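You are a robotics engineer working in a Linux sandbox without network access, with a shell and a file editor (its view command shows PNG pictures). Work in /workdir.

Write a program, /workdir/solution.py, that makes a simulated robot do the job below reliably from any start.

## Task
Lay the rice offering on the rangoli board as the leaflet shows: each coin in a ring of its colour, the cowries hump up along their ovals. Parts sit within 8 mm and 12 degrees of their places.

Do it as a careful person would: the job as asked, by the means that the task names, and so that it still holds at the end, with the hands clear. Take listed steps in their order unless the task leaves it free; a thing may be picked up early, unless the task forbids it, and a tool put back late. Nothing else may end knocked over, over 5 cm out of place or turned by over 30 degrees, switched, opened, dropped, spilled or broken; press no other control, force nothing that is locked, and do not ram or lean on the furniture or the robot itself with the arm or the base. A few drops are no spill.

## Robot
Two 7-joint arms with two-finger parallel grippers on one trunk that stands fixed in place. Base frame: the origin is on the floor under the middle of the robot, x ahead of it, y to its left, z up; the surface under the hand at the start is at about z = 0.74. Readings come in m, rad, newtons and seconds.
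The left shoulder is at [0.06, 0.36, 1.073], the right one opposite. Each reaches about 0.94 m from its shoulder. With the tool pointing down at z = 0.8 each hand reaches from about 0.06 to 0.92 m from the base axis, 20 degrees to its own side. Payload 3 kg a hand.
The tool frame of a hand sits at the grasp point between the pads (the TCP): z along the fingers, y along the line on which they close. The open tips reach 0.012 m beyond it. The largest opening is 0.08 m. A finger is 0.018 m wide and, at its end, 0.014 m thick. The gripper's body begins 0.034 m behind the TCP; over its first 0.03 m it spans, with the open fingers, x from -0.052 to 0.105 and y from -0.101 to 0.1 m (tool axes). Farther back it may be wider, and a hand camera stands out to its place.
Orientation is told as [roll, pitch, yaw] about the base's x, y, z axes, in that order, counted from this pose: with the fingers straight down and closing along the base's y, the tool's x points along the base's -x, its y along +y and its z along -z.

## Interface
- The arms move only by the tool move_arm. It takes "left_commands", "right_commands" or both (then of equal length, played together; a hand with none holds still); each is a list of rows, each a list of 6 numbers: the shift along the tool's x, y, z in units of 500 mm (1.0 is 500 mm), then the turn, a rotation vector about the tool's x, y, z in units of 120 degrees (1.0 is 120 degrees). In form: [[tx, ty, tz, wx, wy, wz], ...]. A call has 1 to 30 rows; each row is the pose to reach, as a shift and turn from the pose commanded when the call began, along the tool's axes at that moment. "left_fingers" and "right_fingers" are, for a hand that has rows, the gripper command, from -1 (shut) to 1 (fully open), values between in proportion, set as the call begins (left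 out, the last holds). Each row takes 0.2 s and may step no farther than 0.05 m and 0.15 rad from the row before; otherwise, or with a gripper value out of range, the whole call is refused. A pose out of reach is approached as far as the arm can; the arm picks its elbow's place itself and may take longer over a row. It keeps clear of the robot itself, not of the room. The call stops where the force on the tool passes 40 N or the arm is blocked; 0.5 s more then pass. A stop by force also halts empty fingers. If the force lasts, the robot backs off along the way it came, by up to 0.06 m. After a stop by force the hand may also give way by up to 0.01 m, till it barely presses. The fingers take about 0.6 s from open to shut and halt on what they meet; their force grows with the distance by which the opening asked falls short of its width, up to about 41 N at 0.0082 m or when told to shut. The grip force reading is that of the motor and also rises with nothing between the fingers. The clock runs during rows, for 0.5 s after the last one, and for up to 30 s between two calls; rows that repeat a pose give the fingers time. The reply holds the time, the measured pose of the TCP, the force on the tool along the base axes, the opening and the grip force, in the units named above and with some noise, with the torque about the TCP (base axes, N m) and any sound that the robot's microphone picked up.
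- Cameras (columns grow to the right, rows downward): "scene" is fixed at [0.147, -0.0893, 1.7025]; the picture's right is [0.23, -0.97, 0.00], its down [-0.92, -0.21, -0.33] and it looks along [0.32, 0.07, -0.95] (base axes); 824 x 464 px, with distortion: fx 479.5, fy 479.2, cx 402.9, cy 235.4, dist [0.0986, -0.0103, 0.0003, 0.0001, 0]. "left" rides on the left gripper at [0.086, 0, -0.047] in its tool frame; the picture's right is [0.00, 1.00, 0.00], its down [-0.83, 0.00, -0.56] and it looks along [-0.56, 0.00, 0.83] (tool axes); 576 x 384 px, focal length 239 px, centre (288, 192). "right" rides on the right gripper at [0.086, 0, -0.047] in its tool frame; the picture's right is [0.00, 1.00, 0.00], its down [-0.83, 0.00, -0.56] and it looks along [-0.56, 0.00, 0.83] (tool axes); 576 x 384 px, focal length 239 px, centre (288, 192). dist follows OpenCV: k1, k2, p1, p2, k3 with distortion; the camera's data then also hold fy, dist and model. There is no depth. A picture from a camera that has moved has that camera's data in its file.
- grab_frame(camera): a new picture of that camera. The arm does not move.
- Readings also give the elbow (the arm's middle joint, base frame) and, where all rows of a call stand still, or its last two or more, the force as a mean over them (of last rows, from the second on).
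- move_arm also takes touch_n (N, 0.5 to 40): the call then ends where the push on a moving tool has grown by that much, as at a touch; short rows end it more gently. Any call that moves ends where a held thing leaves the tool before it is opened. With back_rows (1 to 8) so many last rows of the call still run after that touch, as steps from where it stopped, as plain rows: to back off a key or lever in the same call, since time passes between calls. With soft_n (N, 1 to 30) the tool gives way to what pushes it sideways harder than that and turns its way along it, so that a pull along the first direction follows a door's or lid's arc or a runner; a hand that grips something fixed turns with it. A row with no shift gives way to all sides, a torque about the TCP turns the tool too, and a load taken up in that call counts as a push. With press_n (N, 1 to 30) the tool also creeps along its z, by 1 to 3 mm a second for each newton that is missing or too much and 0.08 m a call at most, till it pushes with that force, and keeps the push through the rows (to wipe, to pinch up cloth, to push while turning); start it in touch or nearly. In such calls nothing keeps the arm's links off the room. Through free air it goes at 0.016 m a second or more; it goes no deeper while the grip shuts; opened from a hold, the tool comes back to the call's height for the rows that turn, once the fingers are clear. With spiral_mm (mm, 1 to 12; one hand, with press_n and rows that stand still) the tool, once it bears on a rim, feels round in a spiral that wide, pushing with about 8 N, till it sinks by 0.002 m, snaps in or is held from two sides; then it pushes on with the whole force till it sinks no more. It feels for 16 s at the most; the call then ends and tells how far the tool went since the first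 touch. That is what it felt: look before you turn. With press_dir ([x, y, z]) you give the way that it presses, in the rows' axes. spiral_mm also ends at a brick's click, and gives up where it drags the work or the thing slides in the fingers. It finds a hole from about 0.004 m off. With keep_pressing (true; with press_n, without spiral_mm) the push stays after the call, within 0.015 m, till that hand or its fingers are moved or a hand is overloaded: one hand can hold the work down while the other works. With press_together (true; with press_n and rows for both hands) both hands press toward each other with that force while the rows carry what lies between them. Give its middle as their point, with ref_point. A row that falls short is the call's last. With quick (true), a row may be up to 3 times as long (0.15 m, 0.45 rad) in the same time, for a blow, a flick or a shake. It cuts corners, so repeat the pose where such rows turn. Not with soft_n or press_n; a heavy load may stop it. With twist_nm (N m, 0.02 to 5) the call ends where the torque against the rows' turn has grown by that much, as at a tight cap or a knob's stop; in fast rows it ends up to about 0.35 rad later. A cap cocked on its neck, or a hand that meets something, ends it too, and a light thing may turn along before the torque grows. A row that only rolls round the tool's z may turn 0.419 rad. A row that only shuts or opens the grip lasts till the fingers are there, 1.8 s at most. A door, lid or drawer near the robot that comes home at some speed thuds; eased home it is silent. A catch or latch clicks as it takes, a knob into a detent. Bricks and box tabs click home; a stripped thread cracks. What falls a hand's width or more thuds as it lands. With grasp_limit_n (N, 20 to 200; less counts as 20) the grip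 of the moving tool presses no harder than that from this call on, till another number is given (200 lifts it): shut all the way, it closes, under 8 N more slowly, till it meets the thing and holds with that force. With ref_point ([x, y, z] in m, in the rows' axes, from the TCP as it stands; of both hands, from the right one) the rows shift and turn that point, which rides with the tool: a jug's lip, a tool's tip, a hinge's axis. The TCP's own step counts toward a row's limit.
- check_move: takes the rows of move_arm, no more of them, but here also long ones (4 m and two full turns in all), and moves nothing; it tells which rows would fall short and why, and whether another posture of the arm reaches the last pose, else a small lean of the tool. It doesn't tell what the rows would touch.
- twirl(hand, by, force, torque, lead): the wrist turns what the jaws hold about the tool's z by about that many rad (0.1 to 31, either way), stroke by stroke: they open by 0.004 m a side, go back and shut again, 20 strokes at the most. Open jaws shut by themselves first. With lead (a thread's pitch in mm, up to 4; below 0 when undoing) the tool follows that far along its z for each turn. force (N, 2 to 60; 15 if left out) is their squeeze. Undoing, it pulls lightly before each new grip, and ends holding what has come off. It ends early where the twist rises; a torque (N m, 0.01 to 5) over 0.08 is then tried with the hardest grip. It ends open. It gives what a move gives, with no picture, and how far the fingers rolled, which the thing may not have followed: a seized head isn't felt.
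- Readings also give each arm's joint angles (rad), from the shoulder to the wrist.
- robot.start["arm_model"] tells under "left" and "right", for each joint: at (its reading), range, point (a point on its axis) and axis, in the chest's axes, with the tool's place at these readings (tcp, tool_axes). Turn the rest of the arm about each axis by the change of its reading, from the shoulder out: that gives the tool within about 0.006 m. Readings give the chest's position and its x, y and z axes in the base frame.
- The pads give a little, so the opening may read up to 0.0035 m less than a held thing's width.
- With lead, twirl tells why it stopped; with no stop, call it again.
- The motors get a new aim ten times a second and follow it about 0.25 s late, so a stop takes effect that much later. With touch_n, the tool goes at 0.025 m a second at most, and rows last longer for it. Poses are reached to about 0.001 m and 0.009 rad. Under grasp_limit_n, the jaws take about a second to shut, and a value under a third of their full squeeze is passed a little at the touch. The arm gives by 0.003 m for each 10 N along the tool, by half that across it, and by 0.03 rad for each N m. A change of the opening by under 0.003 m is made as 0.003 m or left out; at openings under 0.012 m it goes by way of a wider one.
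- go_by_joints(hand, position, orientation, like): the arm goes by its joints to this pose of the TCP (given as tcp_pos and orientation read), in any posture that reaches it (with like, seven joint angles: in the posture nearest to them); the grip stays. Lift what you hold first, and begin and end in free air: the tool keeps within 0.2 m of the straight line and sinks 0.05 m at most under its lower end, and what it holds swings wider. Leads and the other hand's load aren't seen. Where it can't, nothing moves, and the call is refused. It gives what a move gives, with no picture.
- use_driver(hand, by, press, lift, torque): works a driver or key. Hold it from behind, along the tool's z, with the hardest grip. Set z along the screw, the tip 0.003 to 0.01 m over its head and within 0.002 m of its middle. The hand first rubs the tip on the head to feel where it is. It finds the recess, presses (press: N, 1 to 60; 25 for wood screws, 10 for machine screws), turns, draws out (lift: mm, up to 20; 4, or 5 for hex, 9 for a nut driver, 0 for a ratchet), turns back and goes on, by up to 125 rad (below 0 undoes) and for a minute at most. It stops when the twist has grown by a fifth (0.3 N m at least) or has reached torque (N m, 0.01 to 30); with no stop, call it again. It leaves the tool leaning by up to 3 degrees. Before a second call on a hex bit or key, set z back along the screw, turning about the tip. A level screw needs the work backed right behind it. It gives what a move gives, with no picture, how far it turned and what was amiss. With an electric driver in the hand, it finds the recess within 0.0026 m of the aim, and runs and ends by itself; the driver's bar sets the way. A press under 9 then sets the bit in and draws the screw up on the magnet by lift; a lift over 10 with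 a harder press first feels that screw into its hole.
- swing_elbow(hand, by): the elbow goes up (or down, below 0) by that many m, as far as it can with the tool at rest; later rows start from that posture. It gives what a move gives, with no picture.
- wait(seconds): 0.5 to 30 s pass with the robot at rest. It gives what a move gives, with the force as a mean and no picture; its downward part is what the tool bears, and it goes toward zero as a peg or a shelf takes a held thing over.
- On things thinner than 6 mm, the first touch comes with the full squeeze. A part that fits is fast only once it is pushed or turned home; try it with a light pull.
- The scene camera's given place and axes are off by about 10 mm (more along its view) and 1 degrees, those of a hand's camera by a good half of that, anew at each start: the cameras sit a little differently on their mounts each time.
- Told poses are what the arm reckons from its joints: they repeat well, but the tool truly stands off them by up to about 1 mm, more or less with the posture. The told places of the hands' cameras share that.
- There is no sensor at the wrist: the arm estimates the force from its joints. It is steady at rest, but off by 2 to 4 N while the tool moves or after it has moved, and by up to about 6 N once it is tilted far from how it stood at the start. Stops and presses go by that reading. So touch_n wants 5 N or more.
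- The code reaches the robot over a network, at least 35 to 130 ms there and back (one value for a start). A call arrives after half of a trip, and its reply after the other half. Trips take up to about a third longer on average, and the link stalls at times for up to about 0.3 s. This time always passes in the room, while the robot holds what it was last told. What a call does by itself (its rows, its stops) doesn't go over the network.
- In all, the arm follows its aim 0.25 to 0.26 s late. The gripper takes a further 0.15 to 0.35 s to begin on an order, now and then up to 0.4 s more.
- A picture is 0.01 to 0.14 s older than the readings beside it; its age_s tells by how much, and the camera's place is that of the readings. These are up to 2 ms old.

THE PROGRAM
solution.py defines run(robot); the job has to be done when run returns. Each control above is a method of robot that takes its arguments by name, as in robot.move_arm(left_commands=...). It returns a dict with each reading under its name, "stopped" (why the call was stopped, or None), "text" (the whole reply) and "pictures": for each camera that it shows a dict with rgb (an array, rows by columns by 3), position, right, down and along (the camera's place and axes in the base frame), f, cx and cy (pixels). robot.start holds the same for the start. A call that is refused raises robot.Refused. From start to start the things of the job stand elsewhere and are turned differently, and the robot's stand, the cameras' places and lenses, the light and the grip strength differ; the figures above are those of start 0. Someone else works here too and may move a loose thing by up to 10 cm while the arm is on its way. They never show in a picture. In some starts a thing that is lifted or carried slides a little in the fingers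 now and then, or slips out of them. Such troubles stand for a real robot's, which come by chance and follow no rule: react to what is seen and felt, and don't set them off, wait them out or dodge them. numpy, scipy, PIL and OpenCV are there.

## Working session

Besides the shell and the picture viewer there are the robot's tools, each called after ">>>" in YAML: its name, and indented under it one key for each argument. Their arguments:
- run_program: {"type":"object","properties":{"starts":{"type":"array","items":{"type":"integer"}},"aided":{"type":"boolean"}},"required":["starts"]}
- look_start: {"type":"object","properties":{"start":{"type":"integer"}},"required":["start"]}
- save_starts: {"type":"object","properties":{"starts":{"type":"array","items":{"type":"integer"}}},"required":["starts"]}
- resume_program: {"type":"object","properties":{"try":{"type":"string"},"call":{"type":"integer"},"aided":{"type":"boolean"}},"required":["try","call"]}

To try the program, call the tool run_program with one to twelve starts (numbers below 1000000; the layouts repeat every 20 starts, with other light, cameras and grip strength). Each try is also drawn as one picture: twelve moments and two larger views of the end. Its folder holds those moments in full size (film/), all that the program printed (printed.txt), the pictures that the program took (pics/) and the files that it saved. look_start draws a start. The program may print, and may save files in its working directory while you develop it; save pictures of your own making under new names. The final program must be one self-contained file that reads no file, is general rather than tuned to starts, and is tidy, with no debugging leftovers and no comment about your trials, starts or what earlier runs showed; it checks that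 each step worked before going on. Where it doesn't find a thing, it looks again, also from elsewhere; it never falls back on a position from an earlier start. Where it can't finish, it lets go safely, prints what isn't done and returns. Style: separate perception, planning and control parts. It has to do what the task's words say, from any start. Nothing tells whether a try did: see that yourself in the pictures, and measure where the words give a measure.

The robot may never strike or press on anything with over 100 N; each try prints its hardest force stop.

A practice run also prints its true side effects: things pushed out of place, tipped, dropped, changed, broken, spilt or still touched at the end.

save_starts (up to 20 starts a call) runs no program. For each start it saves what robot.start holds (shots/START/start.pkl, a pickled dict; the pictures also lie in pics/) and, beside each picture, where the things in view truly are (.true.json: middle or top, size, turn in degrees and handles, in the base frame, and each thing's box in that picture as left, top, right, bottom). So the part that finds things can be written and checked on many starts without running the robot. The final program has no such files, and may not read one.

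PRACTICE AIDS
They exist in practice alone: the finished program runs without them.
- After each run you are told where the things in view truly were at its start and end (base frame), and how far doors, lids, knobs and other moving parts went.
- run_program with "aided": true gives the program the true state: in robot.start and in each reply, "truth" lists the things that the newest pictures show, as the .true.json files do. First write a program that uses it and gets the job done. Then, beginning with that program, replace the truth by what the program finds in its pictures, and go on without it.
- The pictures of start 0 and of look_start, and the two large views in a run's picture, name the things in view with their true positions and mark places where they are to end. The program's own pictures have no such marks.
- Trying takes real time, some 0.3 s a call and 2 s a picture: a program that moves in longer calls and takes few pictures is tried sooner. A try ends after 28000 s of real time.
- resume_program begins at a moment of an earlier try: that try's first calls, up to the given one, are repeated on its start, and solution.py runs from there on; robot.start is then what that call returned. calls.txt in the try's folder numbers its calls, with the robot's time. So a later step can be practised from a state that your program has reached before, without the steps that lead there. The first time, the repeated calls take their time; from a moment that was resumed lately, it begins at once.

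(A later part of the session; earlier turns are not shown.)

```bash
cd /workdir && sed -n 1,520p core.py
```

```text
"""Lay the rice offering on the rangoli board.

Perception finds the board, the trays and the parts in the pictures of the hand cameras. Planning
chooses grasps and heights that keep the hands off everything else. Control drives the arms.
The class Offering works through the leaflet's steps with them and checks every step.

Lengths are in m and angles in rad, in the base frame. A thing's pose is (x, y, z, yaw) with z at its
underside (the board's: at its top). A hand's pose is (x, y, z, yaw, pitch, roll) at its fingertips.
"""
import contextlib
import functools
import heapq
import itertools
from collections import Counter
from dataclasses import dataclass, field, replace

import cv2
import numpy as np
from scipy.optimize import least_squares
from scipy.spatial.transform import Rotation

MM = 1e-3
DEG = np.pi / 180

# ======================================================================================= the job

TABLE_ABOUT = 0.74
BOARD_HALF, BOARD_THICK = 125 * MM, 20 * MM
RING_AT, OVAL_AT = 93.6 * MM, 99.6 * MM
TRAY_FLOOR, TRAY_WALL = 5 * MM, 6 * MM
LEAFLET_BEHIND, LEAFLET_LEAN = 148 * MM, 30 * DEG   # least room from the board's middle to its foot; its lean


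@dataclass(frozen=True)
class Size:
    """A box with rounded upright edges: half length, half width, corner radius, height."""
    length: float
    width: float
    radius: float
    height: float


SIZES = {kind: Size(*np.multiply(size, MM)) for kind, size in {
    "gold coin": (16, 16, 16, 3), "silver coin": (16, 16, 16, 3), "cowrie": (16, 11.5, 11, 17),
    "stool": (45, 28, 0, 30), "leaf": (60, 30, 30, 2), "cup": (20, 20, 20, 29), "blossom": (13, 13, 13, 16),
    "shell tray": (84, 124, 11, 14), "flower tray": (93.3, 123.3, 11, 17), "leaflet": (97, 210, 0, 265)}.items()}
COINS = ("gold coin", "silver coin")
TOPPLING = ("cowrie", "cup", "blossom")   # parts that can come to rest on their side or head
SMALL = COINS + TOPPLING
TRAYS = ("shell tray", "flower tray")
# The turn after which a part lies as before; 0 for round parts.
SYMMETRY = {"cowrie": np.pi, "stool": np.pi, "leaf": 2 * np.pi}
# Thin parts are offered on rests in the trays: the rest's size and its shift along the part.
RESTS = {"gold coin": (Size(11 * MM, 11 * MM, 11 * MM, 9 * MM), 0.0),
         "silver coin": (Size(11 * MM, 11 * MM, 11 * MM, 9 * MM), 0.0),
         "leaf": (Size(31 * MM, 14 * MM, 0.0, 12 * MM), -11 * MM)}


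@dataclass(frozen=True)
class Place:
    """Where a part belongs, in the board's frame: x toward the silver rings, y to the left of that."""
    name: str
    kind: str
    x: float
    y: float
    z: float = 0.0
    yaw: float = 0.0


ON_STOOL = SIZES["stool"].height
ON_LEAF = ON_STOOL + SIZES["leaf"].height
LEAFLET_STEPS = (
    Place("far gold coin", "gold coin", -RING_AT, RING_AT),
    Place("near gold coin", "gold coin", -RING_AT, -RING_AT),
    Place("far silver coin", "silver coin", RING_AT, RING_AT),
    Place("near silver coin", "silver coin", RING_AT, -RING_AT),
    Place("far cowrie", "cowrie", 0, OVAL_AT),
    Place("cowrie on the silver side", "cowrie", OVAL_AT, 0, yaw=np.pi / 2),
    Place("cowrie on the gold side", "cowrie", -OVAL_AT, 0, yaw=np.pi / 2),
    Place("near cowrie", "cowrie", 0, -OVAL_AT),
    Place("stool", "stool", 0, 0),
    Place("leaf", "leaf", 5 * MM, 0, ON_STOOL),
    Place("cup", "cup", 0, 0, ON_LEAF),
    Place("blossom at the leaf's tip", "blossom", 38 * MM, 0, ON_LEAF),
    Place("blossom at the leaf's base", "blossom", -38 * MM, 0, ON_LEAF),
)
AIMED_FIT = (3.5 * MM, 6 * DEG)      # a part that lies farther off is set right
ALLOWED_FIT = (6 * MM, 9.5 * DEG)    # the task's limits, less the error of measuring


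# ====================================================================================== geometry

def turn2(angle):
    c, s = np.cos(angle), np.sin(angle)
    return np.array([[c, -s], [s, c]])


def heading(angle):
    return np.array([np.cos(angle), np.sin(angle)])


def wrap(angle, period=2 * np.pi):
    return (angle + period / 2) % period - period / 2


def apart(a, b):
    """Horizontal distance between two poses or points."""
    return np.hypot(a[0] - b[0], a[1] - b[1])


def oval(a, b, count):
    t = np.arange(count) * 2 * np.pi / count
    return np.c_[a * np.cos(t), b * np.sin(t)]


def box(a, b):
    return np.array([[a, b], [-a, b], [-a, -b], [a, -b]])


def rounded_box(size):
    corners = box(size.length - size.radius, size.width - size.radius)
    return np.vstack([oval(size.radius, size.radius, 16) + corner for corner in corners])


def normals(loop):
    d = np.roll(loop, -1, 0) - np.roll(loop, 1, 0)
    return np.c_[d[:, 1], -d[:, 0]] / np.linalg.norm(d, axis=1, keepdims=True)


def resample(polygon, count):
    closed = np.vstack([polygon, polygon[:1]])
    way = np.r_[0, np.cumsum(np.linalg.norm(np.diff(closed, axis=0), axis=1))]
    t = (np.arange(count) + 0.5) * way[-1] / count
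    return np.c_[np.interp(t, way, closed[:, 0]), np.interp(t, way, closed[:, 1])]


def posed(points, pose):
    """Points (n by 2 or 3) of a thing's own frame in the base frame."""
    z = points[:, 2] if points.shape[1] == 3 else np.zeros(len(points))
    return np.c_[points[:, :2] @ turn2(pose[3]).T + pose[:2], z + pose[2]]


def at_height(pose, z):
    return np.r_[pose[:2], z, pose[3:]]


def yawed(yaws):
    return Rotation.from_rotvec(np.multiply.outer(yaws, [0, 0, 1]))


def tilted(most, spacing, yaws):
    """Attitudes with these yaws and with tilts to all sides, spread evenly up to an angle."""
    rings = [oval(angle, angle, max(1, round(2 * np.pi * np.sin(angle) / spacing)))
             for angle in np.arange(0, most + DEG, spacing)]
    tilts = Rotation.from_rotvec(np.insert(np.vstack(rings), 2, 0, axis=1))
    return Rotation.concatenate([tilts * yawed(yaw) for yaw in yaws])


def split_attitude(attitude):
    """An attitude as a yaw followed by a tilt: a rotation vector about a level axis."""
    _, _, z, w = attitude.as_quat()
    yaw = wrap(2 * np.arctan2(z, w))
    return yaw, (attitude * yawed(-yaw)).as_rotvec()


def moved_along(pose, old, new):
    """A pose after the level shift and turn that takes the pose old to new."""
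    turn = new[3] - old[3]
    return np.r_[new[:2] + turn2(turn) @ (pose[:2] - old[:2]), pose[2], pose[3] + turn, pose[4:]]


def misfit(kind, pose, goal):
    """By what distance and angle a part's pose differs from its goal."""
    angle = abs(wrap(pose[3] - goal[3], SYMMETRY[kind])) if kind in SYMMETRY else 0.0
    return np.array([np.linalg.norm(pose[:3] - goal[:3]), angle])


FINGERTIP = 12 * MM                           # beyond the TCP
CAMERA_PLACE = np.array([0.086, 0, -0.047])   # in the tool frame
CAMERA_AXES = np.array([[0, 1, 0], [-0.8275, 0, -0.5614], [-0.5614, 0, 0.8275]])
# Sections of a finger: height over its tip, half width, thickness.
FINGER = np.array([[0, 9, 14], [20, 13, 24], [48, 15, 42]]) * MM


def hand_pose(xy, z, yaw=0.0, pitch=0.0):
    return np.array([xy[0], xy[1], z, yaw, pitch, 0.0])


def tool_axes(pose):
    return Rotation.from_euler("xyz", pose[:2:-1]).as_matrix() @ np.diag([-1.0, 1.0, -1.0])


def camera_at(xy, z, yaw=0.0, pitch=0.0):
    """The hand pose that brings the hand's camera to a point."""
    pose = hand_pose(xy, z, yaw, pitch)
    pose[:3] += tool_axes(pose) @ ([0, 0, FINGERTIP] - CAMERA_PLACE)
    return pose


def way_between(start, end, step, turn):
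    """Hand poses on the straight way to end, with a soft start and stop."""
    change = end - start
    count = int(1.25 * max(np.linalg.norm(change[:3]) / step, np.abs(change[3:]).sum() / turn)) + 1
    t = np.arange(1, count + 1) / count
    return start + np.outer(t - np.sin(2 * np.pi * t) / (8 * np.pi), change)


# ==================================================================================== perception

class View:
    """A hand camera's picture, with the camera's place corrected by its calibrated mount."""

    def __init__(self, picture, gap, mount):
        self.told_position = np.array(picture["position"], float)
        self.told_axes = np.array([picture[name] for name in ("right", "down", "along")], float)
        self.lens = np.array([[picture["f"], 0, picture["cx"]], [0, picture["f"], picture["cy"]], [0, 0, 1.0]])
        self.rgb = cv2.GaussianBlur(np.asarray(picture["rgb"], np.float32), (0, 0), 0.7)
        self.set_mount(mount)
        self.clear = self.finger_mask(gap, 3 * MM)
        self.colour = self.on_board = self.paint = None

    def set_mount(self, mount):
        self.position = self.told_position + mount[:3] @ self.told_axes
        self.axes = Rotation.from_rotvec(mount[3:]).as_matrix() @ self.told_axes

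    def project(self, points):
        p = (points - self.position) @ (self.lens @ self.axes).T
        return p[..., :2] / np.maximum(p[..., 2:], MM)

    def on_plane(self, pixels, z):
        rays = np.c_[pixels, np.ones(len(pixels))] @ np.linalg.inv(self.lens @ self.axes).T
        return self.position + rays * ((z - self.position[2]) / rays[:, 2])[:, None]

    def sample(self, image, points):
        """An image's values where the points (rows by columns by 3) show."""
        pixels = self.project(points).astype(np.float32)
        return cv2.remap(image, pixels[..., 0], pixels[..., 1], cv2.INTER_LINEAR)

    def draw(self, mask, points, value):
        if ((points - self.position) @ self.axes[2]).min() > 10 * MM:
            corners = np.round(self.project(points) * 16).astype(np.int32)
            cv2.fillConvexPoly(mask, cv2.convexHull(corners), value, shift=4)

    def finger_mask(self, gap, margin):
        """One where the fingers do not cover the picture."""
        mask = np.ones(self.rgb.shape[:2], np.float32)
        tool = self.told_axes.T @ CAMERA_AXES
        for side in (-1, 1):
            corners = np.array([[x * (half + margin), side * (gap / 2 + y), FINGERTIP - (rise or -margin)]
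                                for rise, half, thick in FINGER for x in (-1, 1) for y in (-margin, thick + margin)])
            self.draw(mask, self.told_position + (corners - CAMERA_PLACE) @ tool.T, 0.0)
        return mask

    def prepare(self, white, board):
        """Add colours relative to the board's white paint, and masks of the board and of its rings."""
        log = np.log((self.rgb + 6) / (np.float32(white) + 6))
        self.colour = np.dstack([log[..., 0] - log[..., 1], log[..., 1] - log[..., 2], log.mean(2)])
        self.on_board, self.paint = np.zeros((2,) + self.rgb.shape[:2], np.float32)
        tile = BOARD_HALF / 5
        for middle in itertools.product(np.arange(-4, 5, 2) * tile, repeat=2):
            self.draw(self.on_board, posed(box(tile, tile) + middle, board), 1.0)
        for ring in RINGS:
            inner, outer = (posed(ring + side * normals(ring), board) for side in (-3 * MM, 3 * MM))
            for i in range(len(ring)):
                self.draw(self.paint, np.array([inner[i - 1], outer[i - 1], outer[i], inner[i]]), 1.0)
        return self


def grid(centre, half, step, z):
    ticks = np.arange(-round(half / step), round(half / step) + 1) * step
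    x, y = np.meshgrid(ticks + centre[0], ticks + centre[1])
    return np.dstack([x, y, np.full_like(x, z)])


# ---- the board: its painted border, rings and ovals are the landmarks

QUARTERS = [turn2(quarter * np.pi / 2).T for quarter in range(4)]
RINGS = [(oval(19.4 * MM, 19.4 * MM, 20) + RING_AT) @ quarter for quarter in QUARTERS]
OVALS = [(oval(20 * MM, 15.7 * MM, 20) + [0, OVAL_AT]) @ quarter for quarter in QUARTERS]
LINES = [resample(box(120.2 * MM, 120.2 * MM), 96)] + RINGS + OVALS
WHITE_SPOTS = np.array([[x, side * y] for x in (-18, -9, 0, 9, 18) for y in (34, 38, 42) for side in (-1, 1)]) * MM


def spot_board(view, centre, half, heights, yaws):
    """Score and rough pose of the board near centre, from its magenta field and pale lines."""
    step, middle = 2.5 * MM, 76
    red, green, blue = np.moveaxis(np.log(view.rgb + 6), 2, 0)
    magenta = np.clip(np.minimum(blue - green + 0.05, red - green - 0.5) * 5, -1, 1) * view.clear
    grounds = [grid(centre, half + middle * step, step, z) for z in heights]
    images = [view.sample(magenta, ground) for ground in grounds]
    best = (-np.inf, None)
    for yaw in yaws:
        outer, inner, *lines = (np.round((loop @ turn2(yaw).T / step + middle) * 16).astype(np.int32)
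                                for loop in [box(134 * MM, 134 * MM), box(BOARD_HALF, BOARD_HALF)] + LINES)
        template = np.zeros((2 * middle + 1,) * 2, np.float32)
        cv2.fillConvexPoly(template, outer, -1.0, shift=4)
        cv2.fillConvexPoly(template, inner, 0.35, shift=4)
        cv2.polylines(template, lines, True, -1.0, shift=4)
        template /= np.abs(template).sum()
        for ground, image in zip(grounds, images):
            _, score, _, (column, row) = cv2.minMaxLoc(cv2.matchTemplate(image, template, cv2.TM_CCORR))
            if score > best[0]:
                best = (score, np.r_[ground[row + middle, column + middle], yaw])
    return best


@dataclass
class Trace:
    """Points of the board's lines, their normals, the pixels where they show, and how many were in view."""
    points: np.ndarray
    across: np.ndarray
    pixels: np.ndarray
    in_view: int

    def errors(self, view, board):
        """How far, in mm, the lines show from where this pose of the board puts them."""
        seen = (view.on_plane(self.pixels, board[2])[:, :2] - board[:2]) @ turn2(board[3])
        return ((seen - self.points) * self.across).sum(1) / MM


def trace_lines(view, board, reach):
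    points, across = np.vstack(LINES), np.vstack([normals(loop) for loop in LINES])
    offsets = np.arange(-reach, reach + 0.1 * MM, 0.25 * MM)

    def probes(shift):
        flat = points[:, None] + across[:, None] * (offsets + shift)[:, None]
        return posed(flat.reshape(-1, 2), board).reshape(len(points), -1, 3)

    green = np.log(view.rgb[..., 1] + 20)
    before, on, after = (view.sample(green, probes(shift)) for shift in (-3.2 * MM, 0, 3.2 * MM))
    ridge = on - np.maximum(before, after)
    peak = ridge.argmax(1)
    visible = view.sample(view.clear, probes(0)).min(1) > 0.99
    good = visible & (ridge.max(1) > 0.12) & (peak > 0) & (peak < len(offsets) - 1)
    return Trace(points[good], across[good], view.project(probes(0)[good, peak[good]]), visible.sum())


def fit_board(view, board, z_spread=0.01 * MM):
    """The board's exact pose in one view, and the share of its lines in view that agree with it."""
    spread = np.array([10 * MM, 10 * MM, z_spread, 5 * DEG])
    for reach in (5 * MM, 3 * MM, 2 * MM):
        trace = trace_lines(view, board, reach)
        board = board + least_squares(lambda change: np.r_[trace.errors(view, board + change), change / spread],
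                                      np.zeros(4), loss="cauchy", f_scale=0.7, x_scale=spread).x
    return board, np.sum(np.abs(trace.errors(view, board)) < 1) / max(trace.in_view, 1)


def calibrate(views, boards, z):
    """The camera's mount (shift, turn) and the board's pose that explain several views together."""
    traces = [trace_lines(view, board, 2.5 * MM) for view, board in zip(views, boards)]
    spread = np.r_[[5 * MM] * 3, [0.6 * DEG] * 3]

    def errors(x):
        for view in views:
            view.set_mount(x[:6])
        board = np.insert(x[6:], 2, z)
        return np.concatenate([trace.errors(view, board) for view, trace in zip(views, traces)] + [x[:6] / spread])

    x = np.r_[np.zeros(6), np.mean(boards, 0)[[0, 1, 3]]]
    for _ in range(2):
        x = least_squares(errors, x, loss="soft_l1", f_scale=0.5, x_scale=np.r_[spread, 5 * MM, 5 * MM, DEG]).x
        errors(x)
        traces = [trace_lines(view, np.insert(x[6:], 2, z), 2 * MM) for view in views]
    return x[:6], np.insert(x[6:], 2, z)


def calibrate_on_board(views, guess):
    """Mount, board pose and the least share of lines that agree, from views of the board and a last one from aside."""
    heights, yaws = guess[2] + np.arange(-24, 25, 6) * MM, guess[3] + np.arange(-6, 7, 2) * DEG
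    boards = [fit_board(view, spot_board(view, guess, 45 * MM, heights, yaws)[1], 10 * MM)[0] for view in views[:-1]]
    mount, board = calibrate(views[:-1], boards, guess[2])
    views[-1].set_mount(mount)
    rough = spot_board(views[-1], board, 12 * MM, board[2:3], board[3] + np.arange(-2, 3) * DEG)[1]
    mount, board = calibrate(views, [board] * len(boards) + [fit_board(views[-1], rough)[0]], board[2])
    return mount, board, min(fit_board(view, board)[1] for view in views)


def paint_colour(views, board, spots):
    """The colour of these spots of the board, as far as they are in view."""
    points = posed(spots, board)[None]
    shown = np.vstack([view.sample(view.rgb, points)[view.sample(view.clear, points) > 0.99] for view in views])
    return np.median(shown, 0) if len(shown) else np.full(3, np.nan)


def orient_board(views, board):
    """The board's pose turned by quarters so that the gold rings lie toward its -x; None unless they stand out."""
    colours = [paint_colour(views, board, ring) + 6 for ring in RINGS]
    yellow = np.array([np.log(green / blue) for _, green, blue in colours])
    for quarter in range(4):
        rings = np.roll(yellow, -quarter)
        if rings[[1, 2]].min() > rings[[0, 3]].max() + 0.2:
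            return np.r_[board[:3], board[3] + quarter * np.pi / 2]
    return None


# ---- the parts and trays: matched by colour and outline

def solid(*sections):
    """Points of a body given as horizontal sections (height, outline), in mm."""
    return np.vstack([np.c_[outline, np.full(len(outline), z)] for z, outline in sections]) * MM


def turned(*profile):
    """Points of a round body given by heights and radii, in mm."""
    return solid(*((z, oval(radius, radius, 32)) for z, radius in profile))


def mirrored(half):
    """Points of a body that is symmetric in y, from those of one half, in mm."""
    return np.vstack([half, np.multiply(half, [1, -1, 1])]) * MM


@dataclass(frozen=True)
class Look:
    """How a thing shows: the points of its visible body, the height at which it is matched, its
    colours, those of what lies round it, and the least score at which it counts as seen.
    face: the points of a top or underside in other colours, which tells which way up it lies."""
    shape: np.ndarray
    level: float
    colours: tuple
    rivals: tuple
    least: float
    face: np.ndarray = None
    face_colours: tuple = ()


# Middle and spread of (log red/green, log green/blue, log brightness) against the board's white paint.
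PALETTE = {
    "gold": ((0.20, 1.04, -0.7), (0.07, 0.16, 0.6)),
    "glare": ((0.05, 0.60, 0.15), (0.08, 0.25, 0.12)),
    "brass": ((0.23, 0.68, -0.9), (0.06, 0.08, 0.6)),
    "bronze": ((0.50, 1.08, -1.4), (0.13, 0.16, 0.5)),
    "cream": ((0.115, 0.32, -0.2), (0.035, 0.06, 0.4)),
    "ivory": ((0.07, 0.15, -0.25), (0.03, 0.04, 0.35)),
    "shell": ((0.14, 0.54, -0.4), (0.06, 0.08, 0.5)),
    "tray": ((0.215, 0.41, -0.6), (0.04, 0.06, 0.6)),
    "table": ((0.33, 0.25, -0.9), (0.08, 0.10, 0.6)),
    "magenta": ((0.90, -0.35, -1.1), (0.25, 0.20, 0.6)),
    "leaf": ((-0.55, 0.80, -1.2), (0.20, 0.30, 0.6)),
    "petal": ((0.01, 0.06, -1.1), (0.06, 0.08, 0.35)),
    "silver": ((0.00, 0.01, -0.25), (0.06, 0.07, 0.35)),
    "rice": ((0.03, 0.11, -0.2), (0.06, 0.07, 0.35)),
    "paper": ((0.03, 0.08, -0.3), (0.07, 0.08, 0.5)),
}
GROUNDS = ("tray", "table", "magenta", "leaf")
COIN_SHAPE = turned((0.5, 16), (3, 16))
COWRIE_SHAPE = mirrored([(16, 1, 4), (12.4, 6, 2.5), (8, 9.5, 5.5), (-5.6, 11.8, 4), (-10, 10.3, 5.5), (-13, 7, 2.5),
                         (-15.8, 2.5, 5), (15, 1.6, 1.4), (6, 9, 1), (-8, 10, 1), (-14.3, 3, 1), (-6.6, 9, 9.6),
                         (-12, 0.4, 11), (-3, 3, 16.5), (3, 3, 15), (14.6, 0, 8)])
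COWRIE_BASE = solid((0, oval(14, 9, 16)))
COWRIE_BODY = np.vstack([COWRIE_SHAPE, COWRIE_BASE * [0.8, 0.8, 1]])
LEAF_SHAPE = mirrored([(60, 0.6, -3), (47, 8.3, 1), (35, 15, 2), (20, 21.7, 2), (3.5, 26.5, 2), (-19.5, 29.3, 2),
                       (-32.5, 30, 2), (-42, 29, 2), (-50.7, 24, 2), (-56, 17.6, 2), (-57, 10.5, 2)])
CUP_SHAPE = turned((21.5, 18.6), (26, 10))
CUP_BODY = turned((0, 14), (6.5, 18), (22, 19.5), (27, 11))
BLOSSOM_SHAPE = turned((1.5, 9), (6, 12.5), (12, 10), (15, 4))
LOOKS = {
    "gold coin": Look(COIN_SHAPE, 2 * MM, ("gold", "glare"), GROUNDS + ("brass", "shell", "silver"), 0.6),
    "silver coin": Look(COIN_SHAPE, 2 * MM, ("silver", "petal"), GROUNDS + ("shell",), 0.6),
    "cowrie": Look(COWRIE_SHAPE, 6 * MM, ("shell",), GROUNDS + ("gold", "rice", "petal"), 0.55),
    "stool": Look(solid((30, box(44.3, 27.6))), 30 * MM, ("brass", "glare"), GROUNDS + ("rice", "petal"), 0.7),
    "leaf": Look(LEAF_SHAPE, 2 * MM, ("leaf",), GROUNDS[:3] + ("brass", "gold", "rice", "petal", "shell"), 0.7),
    "cup": Look(CUP_SHAPE, 21.5 * MM, ("rice",), GROUNDS + ("petal", "brass", "shell"), 0.7),
    "blossom": Look(BLOSSOM_SHAPE, 8 * MM, ("petal",), GROUNDS + ("rice", "silver", "brass"), 0.45),
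    "shell tray": Look(solid((14, rounded_box(SIZES["shell tray"]) / MM)), 14 * MM,
                       ("tray", "shell", "gold", "silver"), ("table", "magenta"), 0.8),
    "flower tray": Look(solid((17, rounded_box(SIZES["flower tray"]) / MM)), 17 * MM,
                        ("tray", "shell", "brass", "leaf"), ("table", "magenta"), 0.8),
    "leaflet": Look(solid((0, box(0, 210)), (26, box(0, 210) + [15, 0])), 0.0, ("paper",), GROUNDS, 0.4),
}
# How the parts show in any attitude, when their sides and undersides may be in view.
TUMBLED = {
    "gold coin": replace(LOOKS["gold coin"], least=1.0),
    "silver coin": replace(LOOKS["silver coin"], least=1.15),
    "cowrie": Look(COWRIE_BODY, 8 * MM, ("shell", "cream"), GROUNDS + ("petal", "silver"), 1.0,
                   COWRIE_BASE, ("ivory",)),
    "stool": Look(solid((26, box(44.3, 27.6)), (30, box(44.3, 27.6))), 30 * MM, ("brass", "glare"),
                  GROUNDS + ("rice", "silver"), 0.9),
    "leaf": replace(LOOKS["leaf"], least=0.8),
    "cup": Look(CUP_BODY, 15 * MM, ("brass", "bronze", "glare"), GROUNDS + ("petal",), 1.0,
                turned((22, 18.3), (27, 11)), ("rice",)),
    "blossom": Look(turned((0, 6), (4, 13), (12.5, 11.3), (16.5, 3)), 8 * MM, ("petal",), GROUNDS + ("brass",), 1.2,
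                    turned((0, 6), (4, 13)), ("silver",)),
}
ALL_ROUND_SHARE = 0.87   # of those least scores, enough where the views of all sides agree
# The points with which a part can touch something.
BODIES = {kind: solid(*((z / MM, resample(rounded_box(SIZES[kind]), 64) / MM) for z in (0, SIZES[kind].height)))
          for kind in TUMBLED} | {"cowrie": COWRIE_BODY, "cup": CUP_BODY}


@dataclass(eq=False)
class Thing:
    """Something that was seen. Unless it lies flat on a support, it has a tilt about its middle."""
    kind: str
    pose: np.ndarray
    score: float = 0.0
    tilt: np.ndarray = None

    @property
    def seen(self):
        return self.score >= LOOKS[self.kind].least

    @property
    def flat(self):
        return self.tilt is None

    @property
    def attitude(self):
        return yawed(self.pose[3]) if self.flat else Rotation.from_rotvec(self.tilt) * yawed(self.pose[3])

    @property
    def middle(self):
        return self.pose[:3] + [0, 0, SIZES[self.kind].height / 2]

    def placed(self, points):
        """Points of its own frame in the base frame."""
        return self.attitude.apply(points - (self.middle - self.pose[:3])) + self.middle


def likeness(colour, names, rival_names):
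```

```bash
cd /workdir && sed -n 520,1000p core.py
```

```text
def likeness(colour, names, rival_names):
    """From 0 to 1, how much each colour is one of those named rather than one of their rivals."""
    own, other = (np.min([np.linalg.norm((colour - middle) / spread, axis=-1)
                          for middle, spread in np.float32([PALETTE[name] for name in group])], 0)
                  for group in (names, rival_names))
    return np.clip(0.5 + (np.minimum(other, 4.0) - own) / 2.4, 0, 1).astype(np.float32)


def edge_field(colour, step):
    """Direction of the colour edges as a double-angle vector, about one long on a clear edge."""
    smooth = cv2.GaussianBlur(colour * np.float32([2, 2, 1]), (0, 0), max(0.6, 0.6 * MM / step))
    gx, gy = (cv2.Sobel(smooth, -1, *order, scale=MM / step / 8) for order in ((1, 0), (0, 1)))
    xx, yy, xy = (gx * gx).sum(2), (gy * gy).sum(2), (gx * gy).sum(2)
    energy = xx + yy
    norm = 0.5 * energy + cv2.GaussianBlur(energy, (0, 0), max(1.5, 2 * MM / step)) + (0.035 * min(1, MM / step)) ** 2
    return np.dstack([(xx - yy) / norm, 2 * xy / norm])


def cast(view, points, z):
    """Where points fall on the plane at height z, along the camera's rays."""
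    scale = (z - view.position[2]) / (points[..., 2:] - view.position[2])
    return view.position[:2] + (points[..., :2] - view.position[:2]) * scale


def relevel(view, kind, pose, z):
    """The pose at height z in which a thing shows at the same spot of the picture."""
    level = LOOKS[kind].level
    return np.r_[cast(view, pose[:3] + [0, 0, level], z + level), z, pose[3]]


def evidence(view, kind, look, ground, step):
    """What a view shows on a grid: the thing's colours (for inside, around and its face), and the edges."""
    colour = view.sample(view.colour, ground)
    known = np.float32(cv2.erode(view.sample(view.clear, ground), np.ones((5, 5))) > 0.99)
    colours = look.colours + look.face_colours
    like = likeness(colour, colours, look.rivals)
    if kind == "cowrie":   # its shaded side has the colour of the trays, which is no rival on the board
        shaded = likeness(colour, colours + ("tray",), set(look.rivals) - {"tray", "table"})
        like = np.where(view.sample(view.on_board, ground) > 0.5, shaded, like)
    like = 0.3 + (like - 0.3) * known
    paint = view.sample(view.paint, ground) * (kind in COINS)   # a ring hides the edge of a coin of its colour
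    layers = [np.minimum(like, 1 - 0.4 * paint), like * (1 - paint)]
    if look.face is not None:
        layers.append((likeness(colour, look.face_colours, look.colours + look.rivals) - 0.5) * known)
    edges = edge_field(colour, step) * (known * (1 - paint))[..., None]
    return np.dstack(layers), np.dstack([edges, 0.5 * paint]) if kind in COINS else edges


def filled(outline, size):
    image = np.zeros((2 * size + 1,) * 2, np.uint8)
    cv2.fillConvexPoly(image, np.round((outline + size) * 16).astype(np.int32), 255, cv2.LINE_AA, 4)
    return image.astype(np.float32) / 255


def templates(outline, face, size, band):
    """Weights for the layers of evidence and for the edges along a thing's outline."""
    inside = filled(outline, size)
    around = cv2.dilate(inside, cv2.getStructuringElement(cv2.MORPH_ELLIPSE, (2 * band + 1,) * 2)) - inside
    loop = resample(outline + size, 240)
    nx, ny = normals(loop).T
    rim = np.zeros(inside.shape + (3,), np.float32)
    weights = np.c_[nx * nx - ny * ny, 2 * nx * ny, np.ones_like(nx)] / len(loop)
    np.add.at(rim, tuple(np.round(loop[:, ::-1]).astype(int).T), weights)
    pale = 0 * inside if face is None else filled(face, size)
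    return np.dstack([inside / inside.sum(), -around / around.sum(), pale / inside.sum()]), rim


def score_maps(view, kind, look, centre, half, step, attitudes):
    """Agreement in colour and in outline for every attitude and every spot within half of centre; the spots.
    Centre and spots are those of the point at which the thing is matched."""
    def outline_of(points, attitude):
        shadow = cast(view, (points - [0, 0, look.level]) @ attitude.T + centre, centre[2]) - centre[:2]
        return cv2.convexHull(np.float32(shadow / step))[:, 0]

    def face_of(attitude):
        if look.face is not None and (look.face[0, 2] - look.level) * (attitude[:, 2] @ (view.position - centre)) > 0:
            return outline_of(look.face, attitude)
        return None

    attitudes = attitudes.as_matrix()
    outlines = [outline_of(look.shape, attitude) for attitude in attitudes]
    band = max(3, round(3 * MM / step))
    size = int(max(np.abs(outline).max() for outline in outlines)) + band + 2
    ground = grid(centre, (round(half / step) + size) * step, step, centre[2])
    images = evidence(view, kind, look, ground, step)
    maps = np.array([[cv2.matchTemplate(image, weights[..., :image.shape[2]], cv2.TM_CCORR)
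                      for image, weights in zip(images, templates(outline, face_of(attitude), size, band))]
                     for outline, attitude in zip(outlines, attitudes)])
    return maps[:, 0], maps[:, 1], ground[size:-size, size:-size, :2]


def upright_maps(view, kind, pose, half, step, yaws):
    look = LOOKS[kind]
    return score_maps(view, kind, look, pose[:3] + [0, 0, look.level], half, step, yawed(yaws))


def look_period(kind):
    """The turn after which a thing looks the same; 0 for round things."""
    return {"cowrie": 2 * np.pi, "leaflet": 2 * np.pi, **dict.fromkeys(TRAYS, np.pi)}.get(kind, SYMMETRY.get(kind, 0))


def fit_thing(view, kind, guess, half):
    """The best match for a thing within half of a guessed pose, at that pose's height."""
    if kind in SMALL:
        passes = ((half, 1 * MM, np.pi, 9 * DEG), (2.5 * MM, 0.5 * MM, 9 * DEG, 1.5 * DEG))
    else:
        passes = ((half, 1.5 * MM, 16 * DEG, 4 * DEG), (2.5 * MM, 0.5 * MM, 4 * DEG, 1 * DEG))
    pose = guess
    for half, step, sweep, turn in passes:
        turns = round(sweep / turn) if look_period(kind) else 0
        yaws = pose[3] + turn * np.arange(-turns, turns + 1)
        fill, rim, spots = upright_maps(view, kind, pose, half, step, yaws)
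        total = 0.5 * fill + rim
        best = np.unravel_index(total.argmax(), total.shape)
        pose = np.r_[spots[best[1:]], pose[2], yaws[best[0]]]
    weight = np.maximum(total - total[best] + 0.05, 0)
    weight /= weight.sum()
    pose = np.r_[np.tensordot(weight.sum(0), spots), pose[2], weight.sum((1, 2)) @ yaws]
    return Thing(kind, pose, fill[best] + 0.5 * rim[best])


def may_be_blossom(view, fit):
    """Whether a match for a firm part may be a blossom, which that part's grip would crush."""
    return fit.kind in ("silver coin", "cup") and fit_thing(view, "blossom", fit.pose, 8 * MM).score > fit.score - 0.45


def candidates(view, kind, centre, half, count):
    """Rough poses of the spots within half of centre that look most like a thing."""
    length = SIZES[kind].length
    step, turn = (2 * MM, 30 * DEG) if kind in SMALL else (3 * MM, 8 * DEG)
    yaws = np.arange(0, look_period(kind) or turn, turn)
    fill, rim, spots = upright_maps(view, kind, centre, half, step, yaws)
    total = fill + 0.5 * rim
    best, best_yaw = total.max(0), yaws[total.argmax(0)]
    for _ in range(count):
        i = np.unravel_index(best.argmax(), best.shape)
        if best[i] < 0.3:
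            return
        yield np.r_[spots[i], centre[2], best_yaw[i]]
        best[np.linalg.norm(spots - spots[i], axis=2) < max(15 * MM, 0.7 * length)] = 0


def triangulate(views, things):
    """The height at which two views of a part agree, and by how much they then still differ."""
    z = things[0].pose[2]
    low, high = (np.subtract(*(relevel(view, thing.kind, thing.pose, level)[:2] for view, thing in zip(views, things)))
                 for level in (z, z + MM))
    slope = high - low
    rise = -(low @ slope) / (slope @ slope)
    return z + rise * MM, np.linalg.norm(low + rise * slope)


def best_attitude(views, kind, centre, half, step, attitudes):
    """The score, the point within half of centre and the attitude on which several views agree best."""
    ticks = np.arange(-round(half / step), round(half / step) + 1) * step
    points, total = centre + np.stack(np.meshgrid(ticks, ticks, ticks), -1), 0
    for view in views:
        shown_at = (cast(view, points, centre[2]) - centre[:2]) / step
        reach = np.ceil(np.abs(shown_at).max())
        fill, rim, _ = score_maps(view, kind, TUMBLED[kind], centre, reach * step, step, attitudes)
        column, row = np.moveaxis(np.round(shown_at + reach).astype(int), -1, 0)
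        total = total + (fill + rim)[:, row, column] / len(views)
    best = np.unravel_index(total.argmax(), total.shape)
    return total[best], points[best[1:]], attitudes[best[0]]


def fit_tumbled(views, kind, middle, yaw):
    """The best match for a part in any attitude near a point, from views of all its sides."""
    if kind in SMALL:
        most, turn = (np.pi, 30 * DEG) if kind in TOPPLING else (75 * DEG, 15 * DEG)
        yaws, step = yaw + np.arange(12 if kind in SYMMETRY else 1) * turn, 1.5 * MM
    else:
        most, turn = 45 * DEG, 15 * DEG
        yaws, step = yaw + np.arange(-2, 3) * 8 * DEG, 2.4 * MM
    half_height = np.array([0, 0, SIZES[kind].height / 2])
    lift = [0, 0, TUMBLED[kind].level] - half_height
    score, centre, attitude = best_attitude(views, kind, middle + lift, 12 * step, step, tilted(most, turn, yaws))
    steps = np.array([step for step in itertools.product((0, -1, 1), repeat=3) if kind in SYMMETRY or not step[2]])
    for turn in turn * 0.65 ** np.arange(1, 8):
        attitudes = attitude * Rotation.from_rotvec(steps * turn)
        score, centre, attitude = best_attitude(views, kind, centre, 2.1 * MM, 0.7 * MM, attitudes)
    yaw, tilt = split_attitude(attitude)
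    return Thing(kind, np.r_[centre - attitude.apply(lift) - half_height, yaw], score, tilt)


def tumbled_map(view, kind, centre, half):
    """For every spot within half of centre, the best score of a part in any attitude, its yaw and the spot."""
    if kind not in SMALL:
        attitudes = yawed(np.arange(0, SYMMETRY[kind], 8 * DEG))
    elif kind in SYMMETRY:
        attitudes = tilted(np.pi, 60 * DEG, np.arange(6) * 30 * DEG)
    else:
        attitudes = tilted(60 * DEG, 30 * DEG, [0]) if kind in COINS else tilted(np.pi, 45 * DEG, [0])
    fill, rim, spots = score_maps(view, kind, TUMBLED[kind], centre, half, 1.5 * MM, attitudes)
    yaws = np.array([split_attitude(attitude)[0] for attitude in attitudes])
    return (fill + rim).max(0), yaws[(fill + rim).argmax(0)], spots


# ---- what is known of the table

@dataclass
class Block:
    """An upright body; with a wall, only its rim."""
    pose: np.ndarray
    size: Size
    wall: float = 0.0

    @property
    def top(self):
        return self.pose[2] + self.size.height

    def distance(self, xy):
        """Horizontal distance of points from the body, below 0 inside."""
        size = self.size
        q = np.abs((xy - self.pose[:2]) @ turn2(self.pose[3])) - [size.length, size.width] + size.radius
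        d = np.linalg.norm(np.maximum(q, 0), axis=-1) + np.minimum(q.max(-1), 0) - size.radius
        return np.maximum(d, -d - self.wall) if self.wall else d


def block_of(thing):
    size = SIZES[thing.kind]
    if thing.flat:
        return Block(thing.pose, size)
    body = thing.placed(BODIES[thing.kind])
    length, width = np.abs((body[:, :2] - thing.pose[:2]) @ turn2(thing.pose[3])).max(0)
    return Block(at_height(thing.pose, body[:, 2].min()),
                 Size(length, width, min(size.radius, length, width), np.ptp(body[:, 2])))


def shown_at(view, thing, z):
    """Where a thing shows in a view, on the plane at height z."""
    return cast(view, thing.pose[:3] + [0, 0, LOOKS[thing.kind].level], z)


def rivals(view, a, b, within=17 * MM):
    """Whether two matches are of one and the same thing."""
    if a.kind in SMALL and b.kind in SMALL:
        return apart(shown_at(view, a, a.pose[2]), shown_at(view, b, a.pose[2])) < within
    return a.kind == b.kind


def look_alike(a, b):
    return a.kind == b.kind or {a.kind, b.kind} <= {"silver coin", "cup", "blossom"}


@dataclass
class Scene:
    board: np.ndarray
    leaflet: np.ndarray                           # the middle of a line that its foot stays behind
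    trays: list = field(default_factory=list)
    rests: list = field(default_factory=list)
    loose: list = field(default_factory=list)     # parts that are still to be laid
    laid: dict = field(default_factory=dict)      # Place: part
    doubts: list = field(default_factory=list)    # parts that a close look did not bear out

    @property
    def table(self):
        return self.board[2] - BOARD_THICK

    def goal(self, place):
        return np.r_[posed(np.array([[place.x, place.y, place.z]]), self.board)[0], self.board[3] + place.yaw]

    def parts(self):
        return self.loose + list(self.laid.values())

    def floors(self):
        """The broad bodies on which a part may lie."""
        blocks = [Block(at_height(self.board, self.table), Size(BOARD_HALF, BOARD_HALF, 0, BOARD_THICK))]
        return blocks + [Block(tray.pose, replace(SIZES[tray.kind], height=TRAY_FLOOR)) for tray in self.trays]

    def over_board(self, pose):
        return self.floors()[0].distance(pose[:2]) < 0

    def supports(self):
        stack = [block_of(part) for part in self.laid.values() if part.kind in ("stool", "leaf")]
        return self.floors() + stack + self.rests

    def obstacles(self, without=None):
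        rims = [Block(tray.pose, SIZES[tray.kind], TRAY_WALL) for tray in self.trays]
        return self.floors() + self.rests + rims + [block_of(part) for part in self.parts() if part is not without]

    def leaflet_height(self, xy, margin=0.0):
        """How high over the table the leaning leaflet may stand at these points."""
        behind = xy - self.leaflet
        return np.maximum(behind[..., 0] + margin, 0) / np.tan(LEAFLET_LEAN) * (np.abs(behind[..., 1]) < 0.27 + margin)

    def levels(self, xy):
        """Heights of all that may carry a part at this spot."""
        floor = max([self.table] + [block.top for block in self.floors() if block.distance(xy) < 0])
        return [floor] + [block.top for block in self.supports() if block.distance(xy) < 0 and block.top > floor]

    def nearest_level(self, pose):
        return min(self.levels(pose[:2]), key=lambda z: abs(z - pose[2]))

    def is_sunk(self, part):
        """Whether a match would reach far into the table, the board or a tray's floor."""
        body = part.placed(TUMBLED[part.kind].shape * [0.8, 0.8, 1]) + [0, 0, 7 * MM]
        return body[:, 2].min() < self.table or any(
            np.any((block.distance(body[:, :2]) < -4 * MM) & (body[:, 2] < block.top)) for block in self.floors())

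    def identify(self, views, part):
        """A part's match in views of all its sides; None if it is not there or is something else."""
        fit = fit_tumbled(views, part.kind, part.middle + [0, 0, 4 * MM], part.pose[3])
        if fit.score < ALL_ROUND_SHARE * TUMBLED[part.kind].least or self.is_sunk(fit):
            return None
        others = (fit_tumbled(views, kind, fit.middle, 0) for kind in SMALL if kind != part.kind and part.kind in SMALL)
        outdone = any(other.score > fit.score and apart(other.pose, fit.pose) < 10 * MM and not self.is_sunk(other)
                      for other in others)
        return None if outdone else fit

    def take_over(self, part, fit):
        """Give a part the pose of its match from all sides, or the flat one that this stands for."""
        z, rim_rise = self.nearest_level(fit.pose), np.linalg.norm(fit.tilt) * SIZES[part.kind].length
        flat = abs(z - fit.pose[2]) < 3 * MM and rim_rise < 5.5 * MM
        part.pose, part.tilt = (at_height(fit.pose, z), None) if flat else (fit.pose, fit.tilt)
        self.loose = [other for other in self.loose if other is part or other.kind not in SMALL
                      or part.kind not in SMALL or np.linalg.norm(other.middle - part.middle) > 17 * MM]

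    def is_covered(self, part):
        """Whether a later part or a loose one lies on a part."""
        return (any(block_of(other).distance(part.pose[:2]) < SIZES[part.kind].width for other in self.loose)
                or any(other.pose[2] > part.pose[2] + MM and block_of(part).distance(other.pose[:2]) < 0
                       for other in self.laid.values()))

    def settle(self, view, kind, pose):
        """A pose from one view, moved along the camera's ray to the first support that it meets."""
        for z in sorted({block.top for block in self.supports()}, reverse=True):
            moved = relevel(view, kind, pose, z)
            if z in self.levels(moved[:2]):
                return moved
        return relevel(view, kind, pose, self.table)

    def survey(self, view, lost=None):
        """Bring the trays and the loose parts below the camera up to date; lost: a kind that may have toppled."""
        centre, half = np.r_[view.position[:2] + [50 * MM, 0], self.table + 15 * MM], 200 * MM
        new_tray = self.find_tray(view, centre)
        found = self.find_parts(view, centre, half)
        if new_tray:
            self.add_rests(view, new_tray, found)
            found = self.find_parts(view, centre, half)

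        def in_sight(part):
            rim = posed(oval(20 * MM, 20 * MM, 8), part.pose)
            return np.abs(rim[:, :2] - centre[:2]).max() < half and view.sample(view.clear, rim[None]).min() > 0.99

        for part, tray in itertools.product(found, self.trays):
            if part.kind not in SYMMETRY and block_of(tray).distance(part.pose[:2]) < 0:
                part.pose[3] = tray.pose[3]   # a round part is taken to lie square with its tray
        self.loose = found + [part for part in self.loose
                              if not in_sight(part) and not any(rivals(view, part, other) for other in found)]
        if lost:
            self.find_stray(view, lost, centre, half)

    def find_leaflet(self, view):
        fit = fit_thing(view, "leaflet", np.r_[self.board[:2] + [0.2, 0], self.table, 0], 0.13)
        if fit.seen:
            x, y, slant = *fit.pose[:2], np.tan(fit.pose[3])
            self.leaflet[0] = x - slant * (self.leaflet[1] - y) - SIZES["leaflet"].width * abs(slant)

    def find_tray(self, view, centre):
        """Note the tray below the camera, and return it if it is seen for the first time."""
        fits = [fit_thing(view, kind, pose, 6 * MM) for kind in TRAYS
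                for pose in candidates(view, kind, at_height(centre, self.table), 120 * MM, 1)]
        tray = max(fits, key=lambda fit: fit.score, default=None)
        if tray is None or not tray.seen:
            return None
        known = next((known for known in self.trays if apart(tray.pose, known.pose) < 150 * MM), None)
        if known is None:
            self.trays.append(tray)
            return tray
        elsewhere = apart(tray.pose, known.pose) > 10 * MM
        if elsewhere and fit_thing(view, known.kind, known.pose, 6 * MM).score < tray.score - 0.2:
            tray.pose[3] = known.pose[3] + wrap(tray.pose[3] - known.pose[3], np.pi)
            for rest in self.rests:
                if block_of(known).distance(rest.pose[:2]) < 0:
                    rest.pose = moved_along(rest.pose, known.pose, tray.pose)
            known.pose = tray.pose
        return None

    def add_rests(self, view, tray, parts):
        for part in parts:
            if part.kind in RESTS and block_of(tray).distance(part.pose[:2]) < 0:
                size, shift = RESTS[part.kind]
                pose = relevel(view, part.kind, part.pose, self.table + TRAY_FLOOR + size.height)
                pose[:3] += np.r_[shift * heading(pose[3]), -size.height]
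                self.rests.append(Block(pose, size))

    def find_parts(self, view, centre, half):
        kinds = [place.kind for place in LEAFLET_STEPS]
        wanted = dict.fromkeys(place.kind for place in LEAFLET_STEPS if place not in self.laid)
        fits = [fit_thing(view, kind, self.settle(view, kind, pose), 5 * MM) for kind in wanted
                for pose in candidates(view, kind, centre, half, 2 * kinds.count(kind) + 1)
                if self.on_table(view, pose)]
        found = []
        for fit in sorted(fits, key=self.standing, reverse=True):
            laid = any(rivals(view, fit, part, 17 * MM if look_alike(fit, part) else 7 * MM)
                       for part in self.laid.values())
            if fit.seen and not laid and not any(rivals(view, fit, other) for other in found):
                found.append(fit)
        return found

    def standing(self, fit):
        """A match's score, raised if such a part was seen there before."""
        known = any(part.kind == fit.kind and apart(part.pose, fit.pose) < 8 * MM for part in self.loose)
        return fit.score + 0.25 * known

    def find_stray(self, view, kind, centre, half):
        """Note the best match for a part in any attitude that the known parts do not account for."""
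        look = TUMBLED[kind]
        z = self.table + 8 * MM + look.level
        scores, yaws, spots = tumbled_map(view, kind, at_height(centre, z), half)

        def near(part):
            return np.linalg.norm(spots - shown_at(view, part, z), axis=2) < max(SIZES[kind].length, 17 * MM)

        for part in self.parts():
            scores[near(part)] -= 9 if part.kind == kind else 0.35 * (part not in self.loose and kind in SMALL)
        doubted = sum(near(doubt) for doubt in self.doubts if doubt.kind == kind)
        best = np.unravel_index(np.argmax((scores > look.least) * (scores - 0.3 * doubted)), scores.shape)
        pose = np.r_[spots[best], z - LOOKS[kind].level, yaws[best]]
        if scores[best] > look.least and self.on_table(view, pose):
            self.loose.append(Thing(kind, self.settle(view, kind, pose), scores[best] - 0.5, np.zeros(3)))
            if self.loose[-1] not in self.credible(kind):
                self.loose.pop()

    def on_table(self, view, pose):
        """Whether a spot lies neither on the leaflet nor beyond the table's near edge, where all is grey."""
        around = oval(30 * MM, 30 * MM, 24)
        nearer = view.sample(view.colour, posed(around[around[:, 0] < 0], np.r_[pose[:3], 0])[None])[0]
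        inside = pose[0] > self.board[0] - BOARD_HALF or any(block.distance(pose[:2]) < 0 for block in self.floors())
        return not self.leaflet_height(pose[:2]) and (inside or np.mean(np.abs(nearer[:, 0]) > 0.15) > 0.6)

    def doubts_about(self, part):
        return sum(doubt.kind == part.kind and apart(doubt.pose, part.pose) < 15 * MM for doubt in self.doubts)

    def credible(self, kind):
        """The loose parts of a kind that were seen best, as many as are still wanted."""
        def credit(part):
            return part.score - 0.4 * self.doubts_about(part)

        wanted = sum(place.kind == kind and place not in self.laid for place in LEAFLET_STEPS)
        return heapq.nlargest(wanted, (part for part in self.loose if part.kind == kind and credit(part) > 0), credit)

    def part_for(self, place):
        return min(self.credible(place.kind), default=None,
                   key=lambda part: (self.doubts_about(part), apart(part.pose, self.goal(place))))

    def move_board(self, board):
        """The board stands elsewhere: what lies on it has gone along."""
        for part in self.laid.values():
            part.pose = moved_along(part.pose, self.board, board)
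        self.board = board


# ====================================================================================== planning

@dataclass(frozen=True)
class Grip:
    """A way to hold a part. The pads bear on it at level over its underside and at shift along it. The
    fingertips reach beyond that by overlap, or by up to slack less. turn: the hand's yaw against the
    part's (None: any). give: by how much the opening may differ from width while the part is held."""
    width: float
    level: float
    overlap: float
    slack: float
    turn: float = None
    shift: float = 0.0
    cost: float = 0.0
    give: float = 3.5 * MM
    soft: bool = False


COIN_GRIP = Grip(31 * MM, 1.5 * MM, 3 * MM, 2.2 * MM)
GRIPS = {
    "gold coin": [COIN_GRIP],
    "silver coin": [COIN_GRIP],
    "cowrie": [Grip(21.3 * MM, 5 * MM, 3.5 * MM, 3 * MM, turn=0.0),
               Grip(30.6 * MM, 5 * MM, 3.5 * MM, 2 * MM, turn=np.pi / 2, cost=3),
               Grip(27 * MM, 5 * MM, 3.5 * MM, 3 * MM, cost=14, give=7.5 * MM)],
    "stool": [Grip(55.8 * MM, 28 * MM, 11 * MM, 8 * MM, turn=0.0)],
    "leaf": [Grip(width * MM, 1 * MM, 4.5 * MM, 4.2 * MM, turn=0.0, shift=shift * MM, cost=cost)
```

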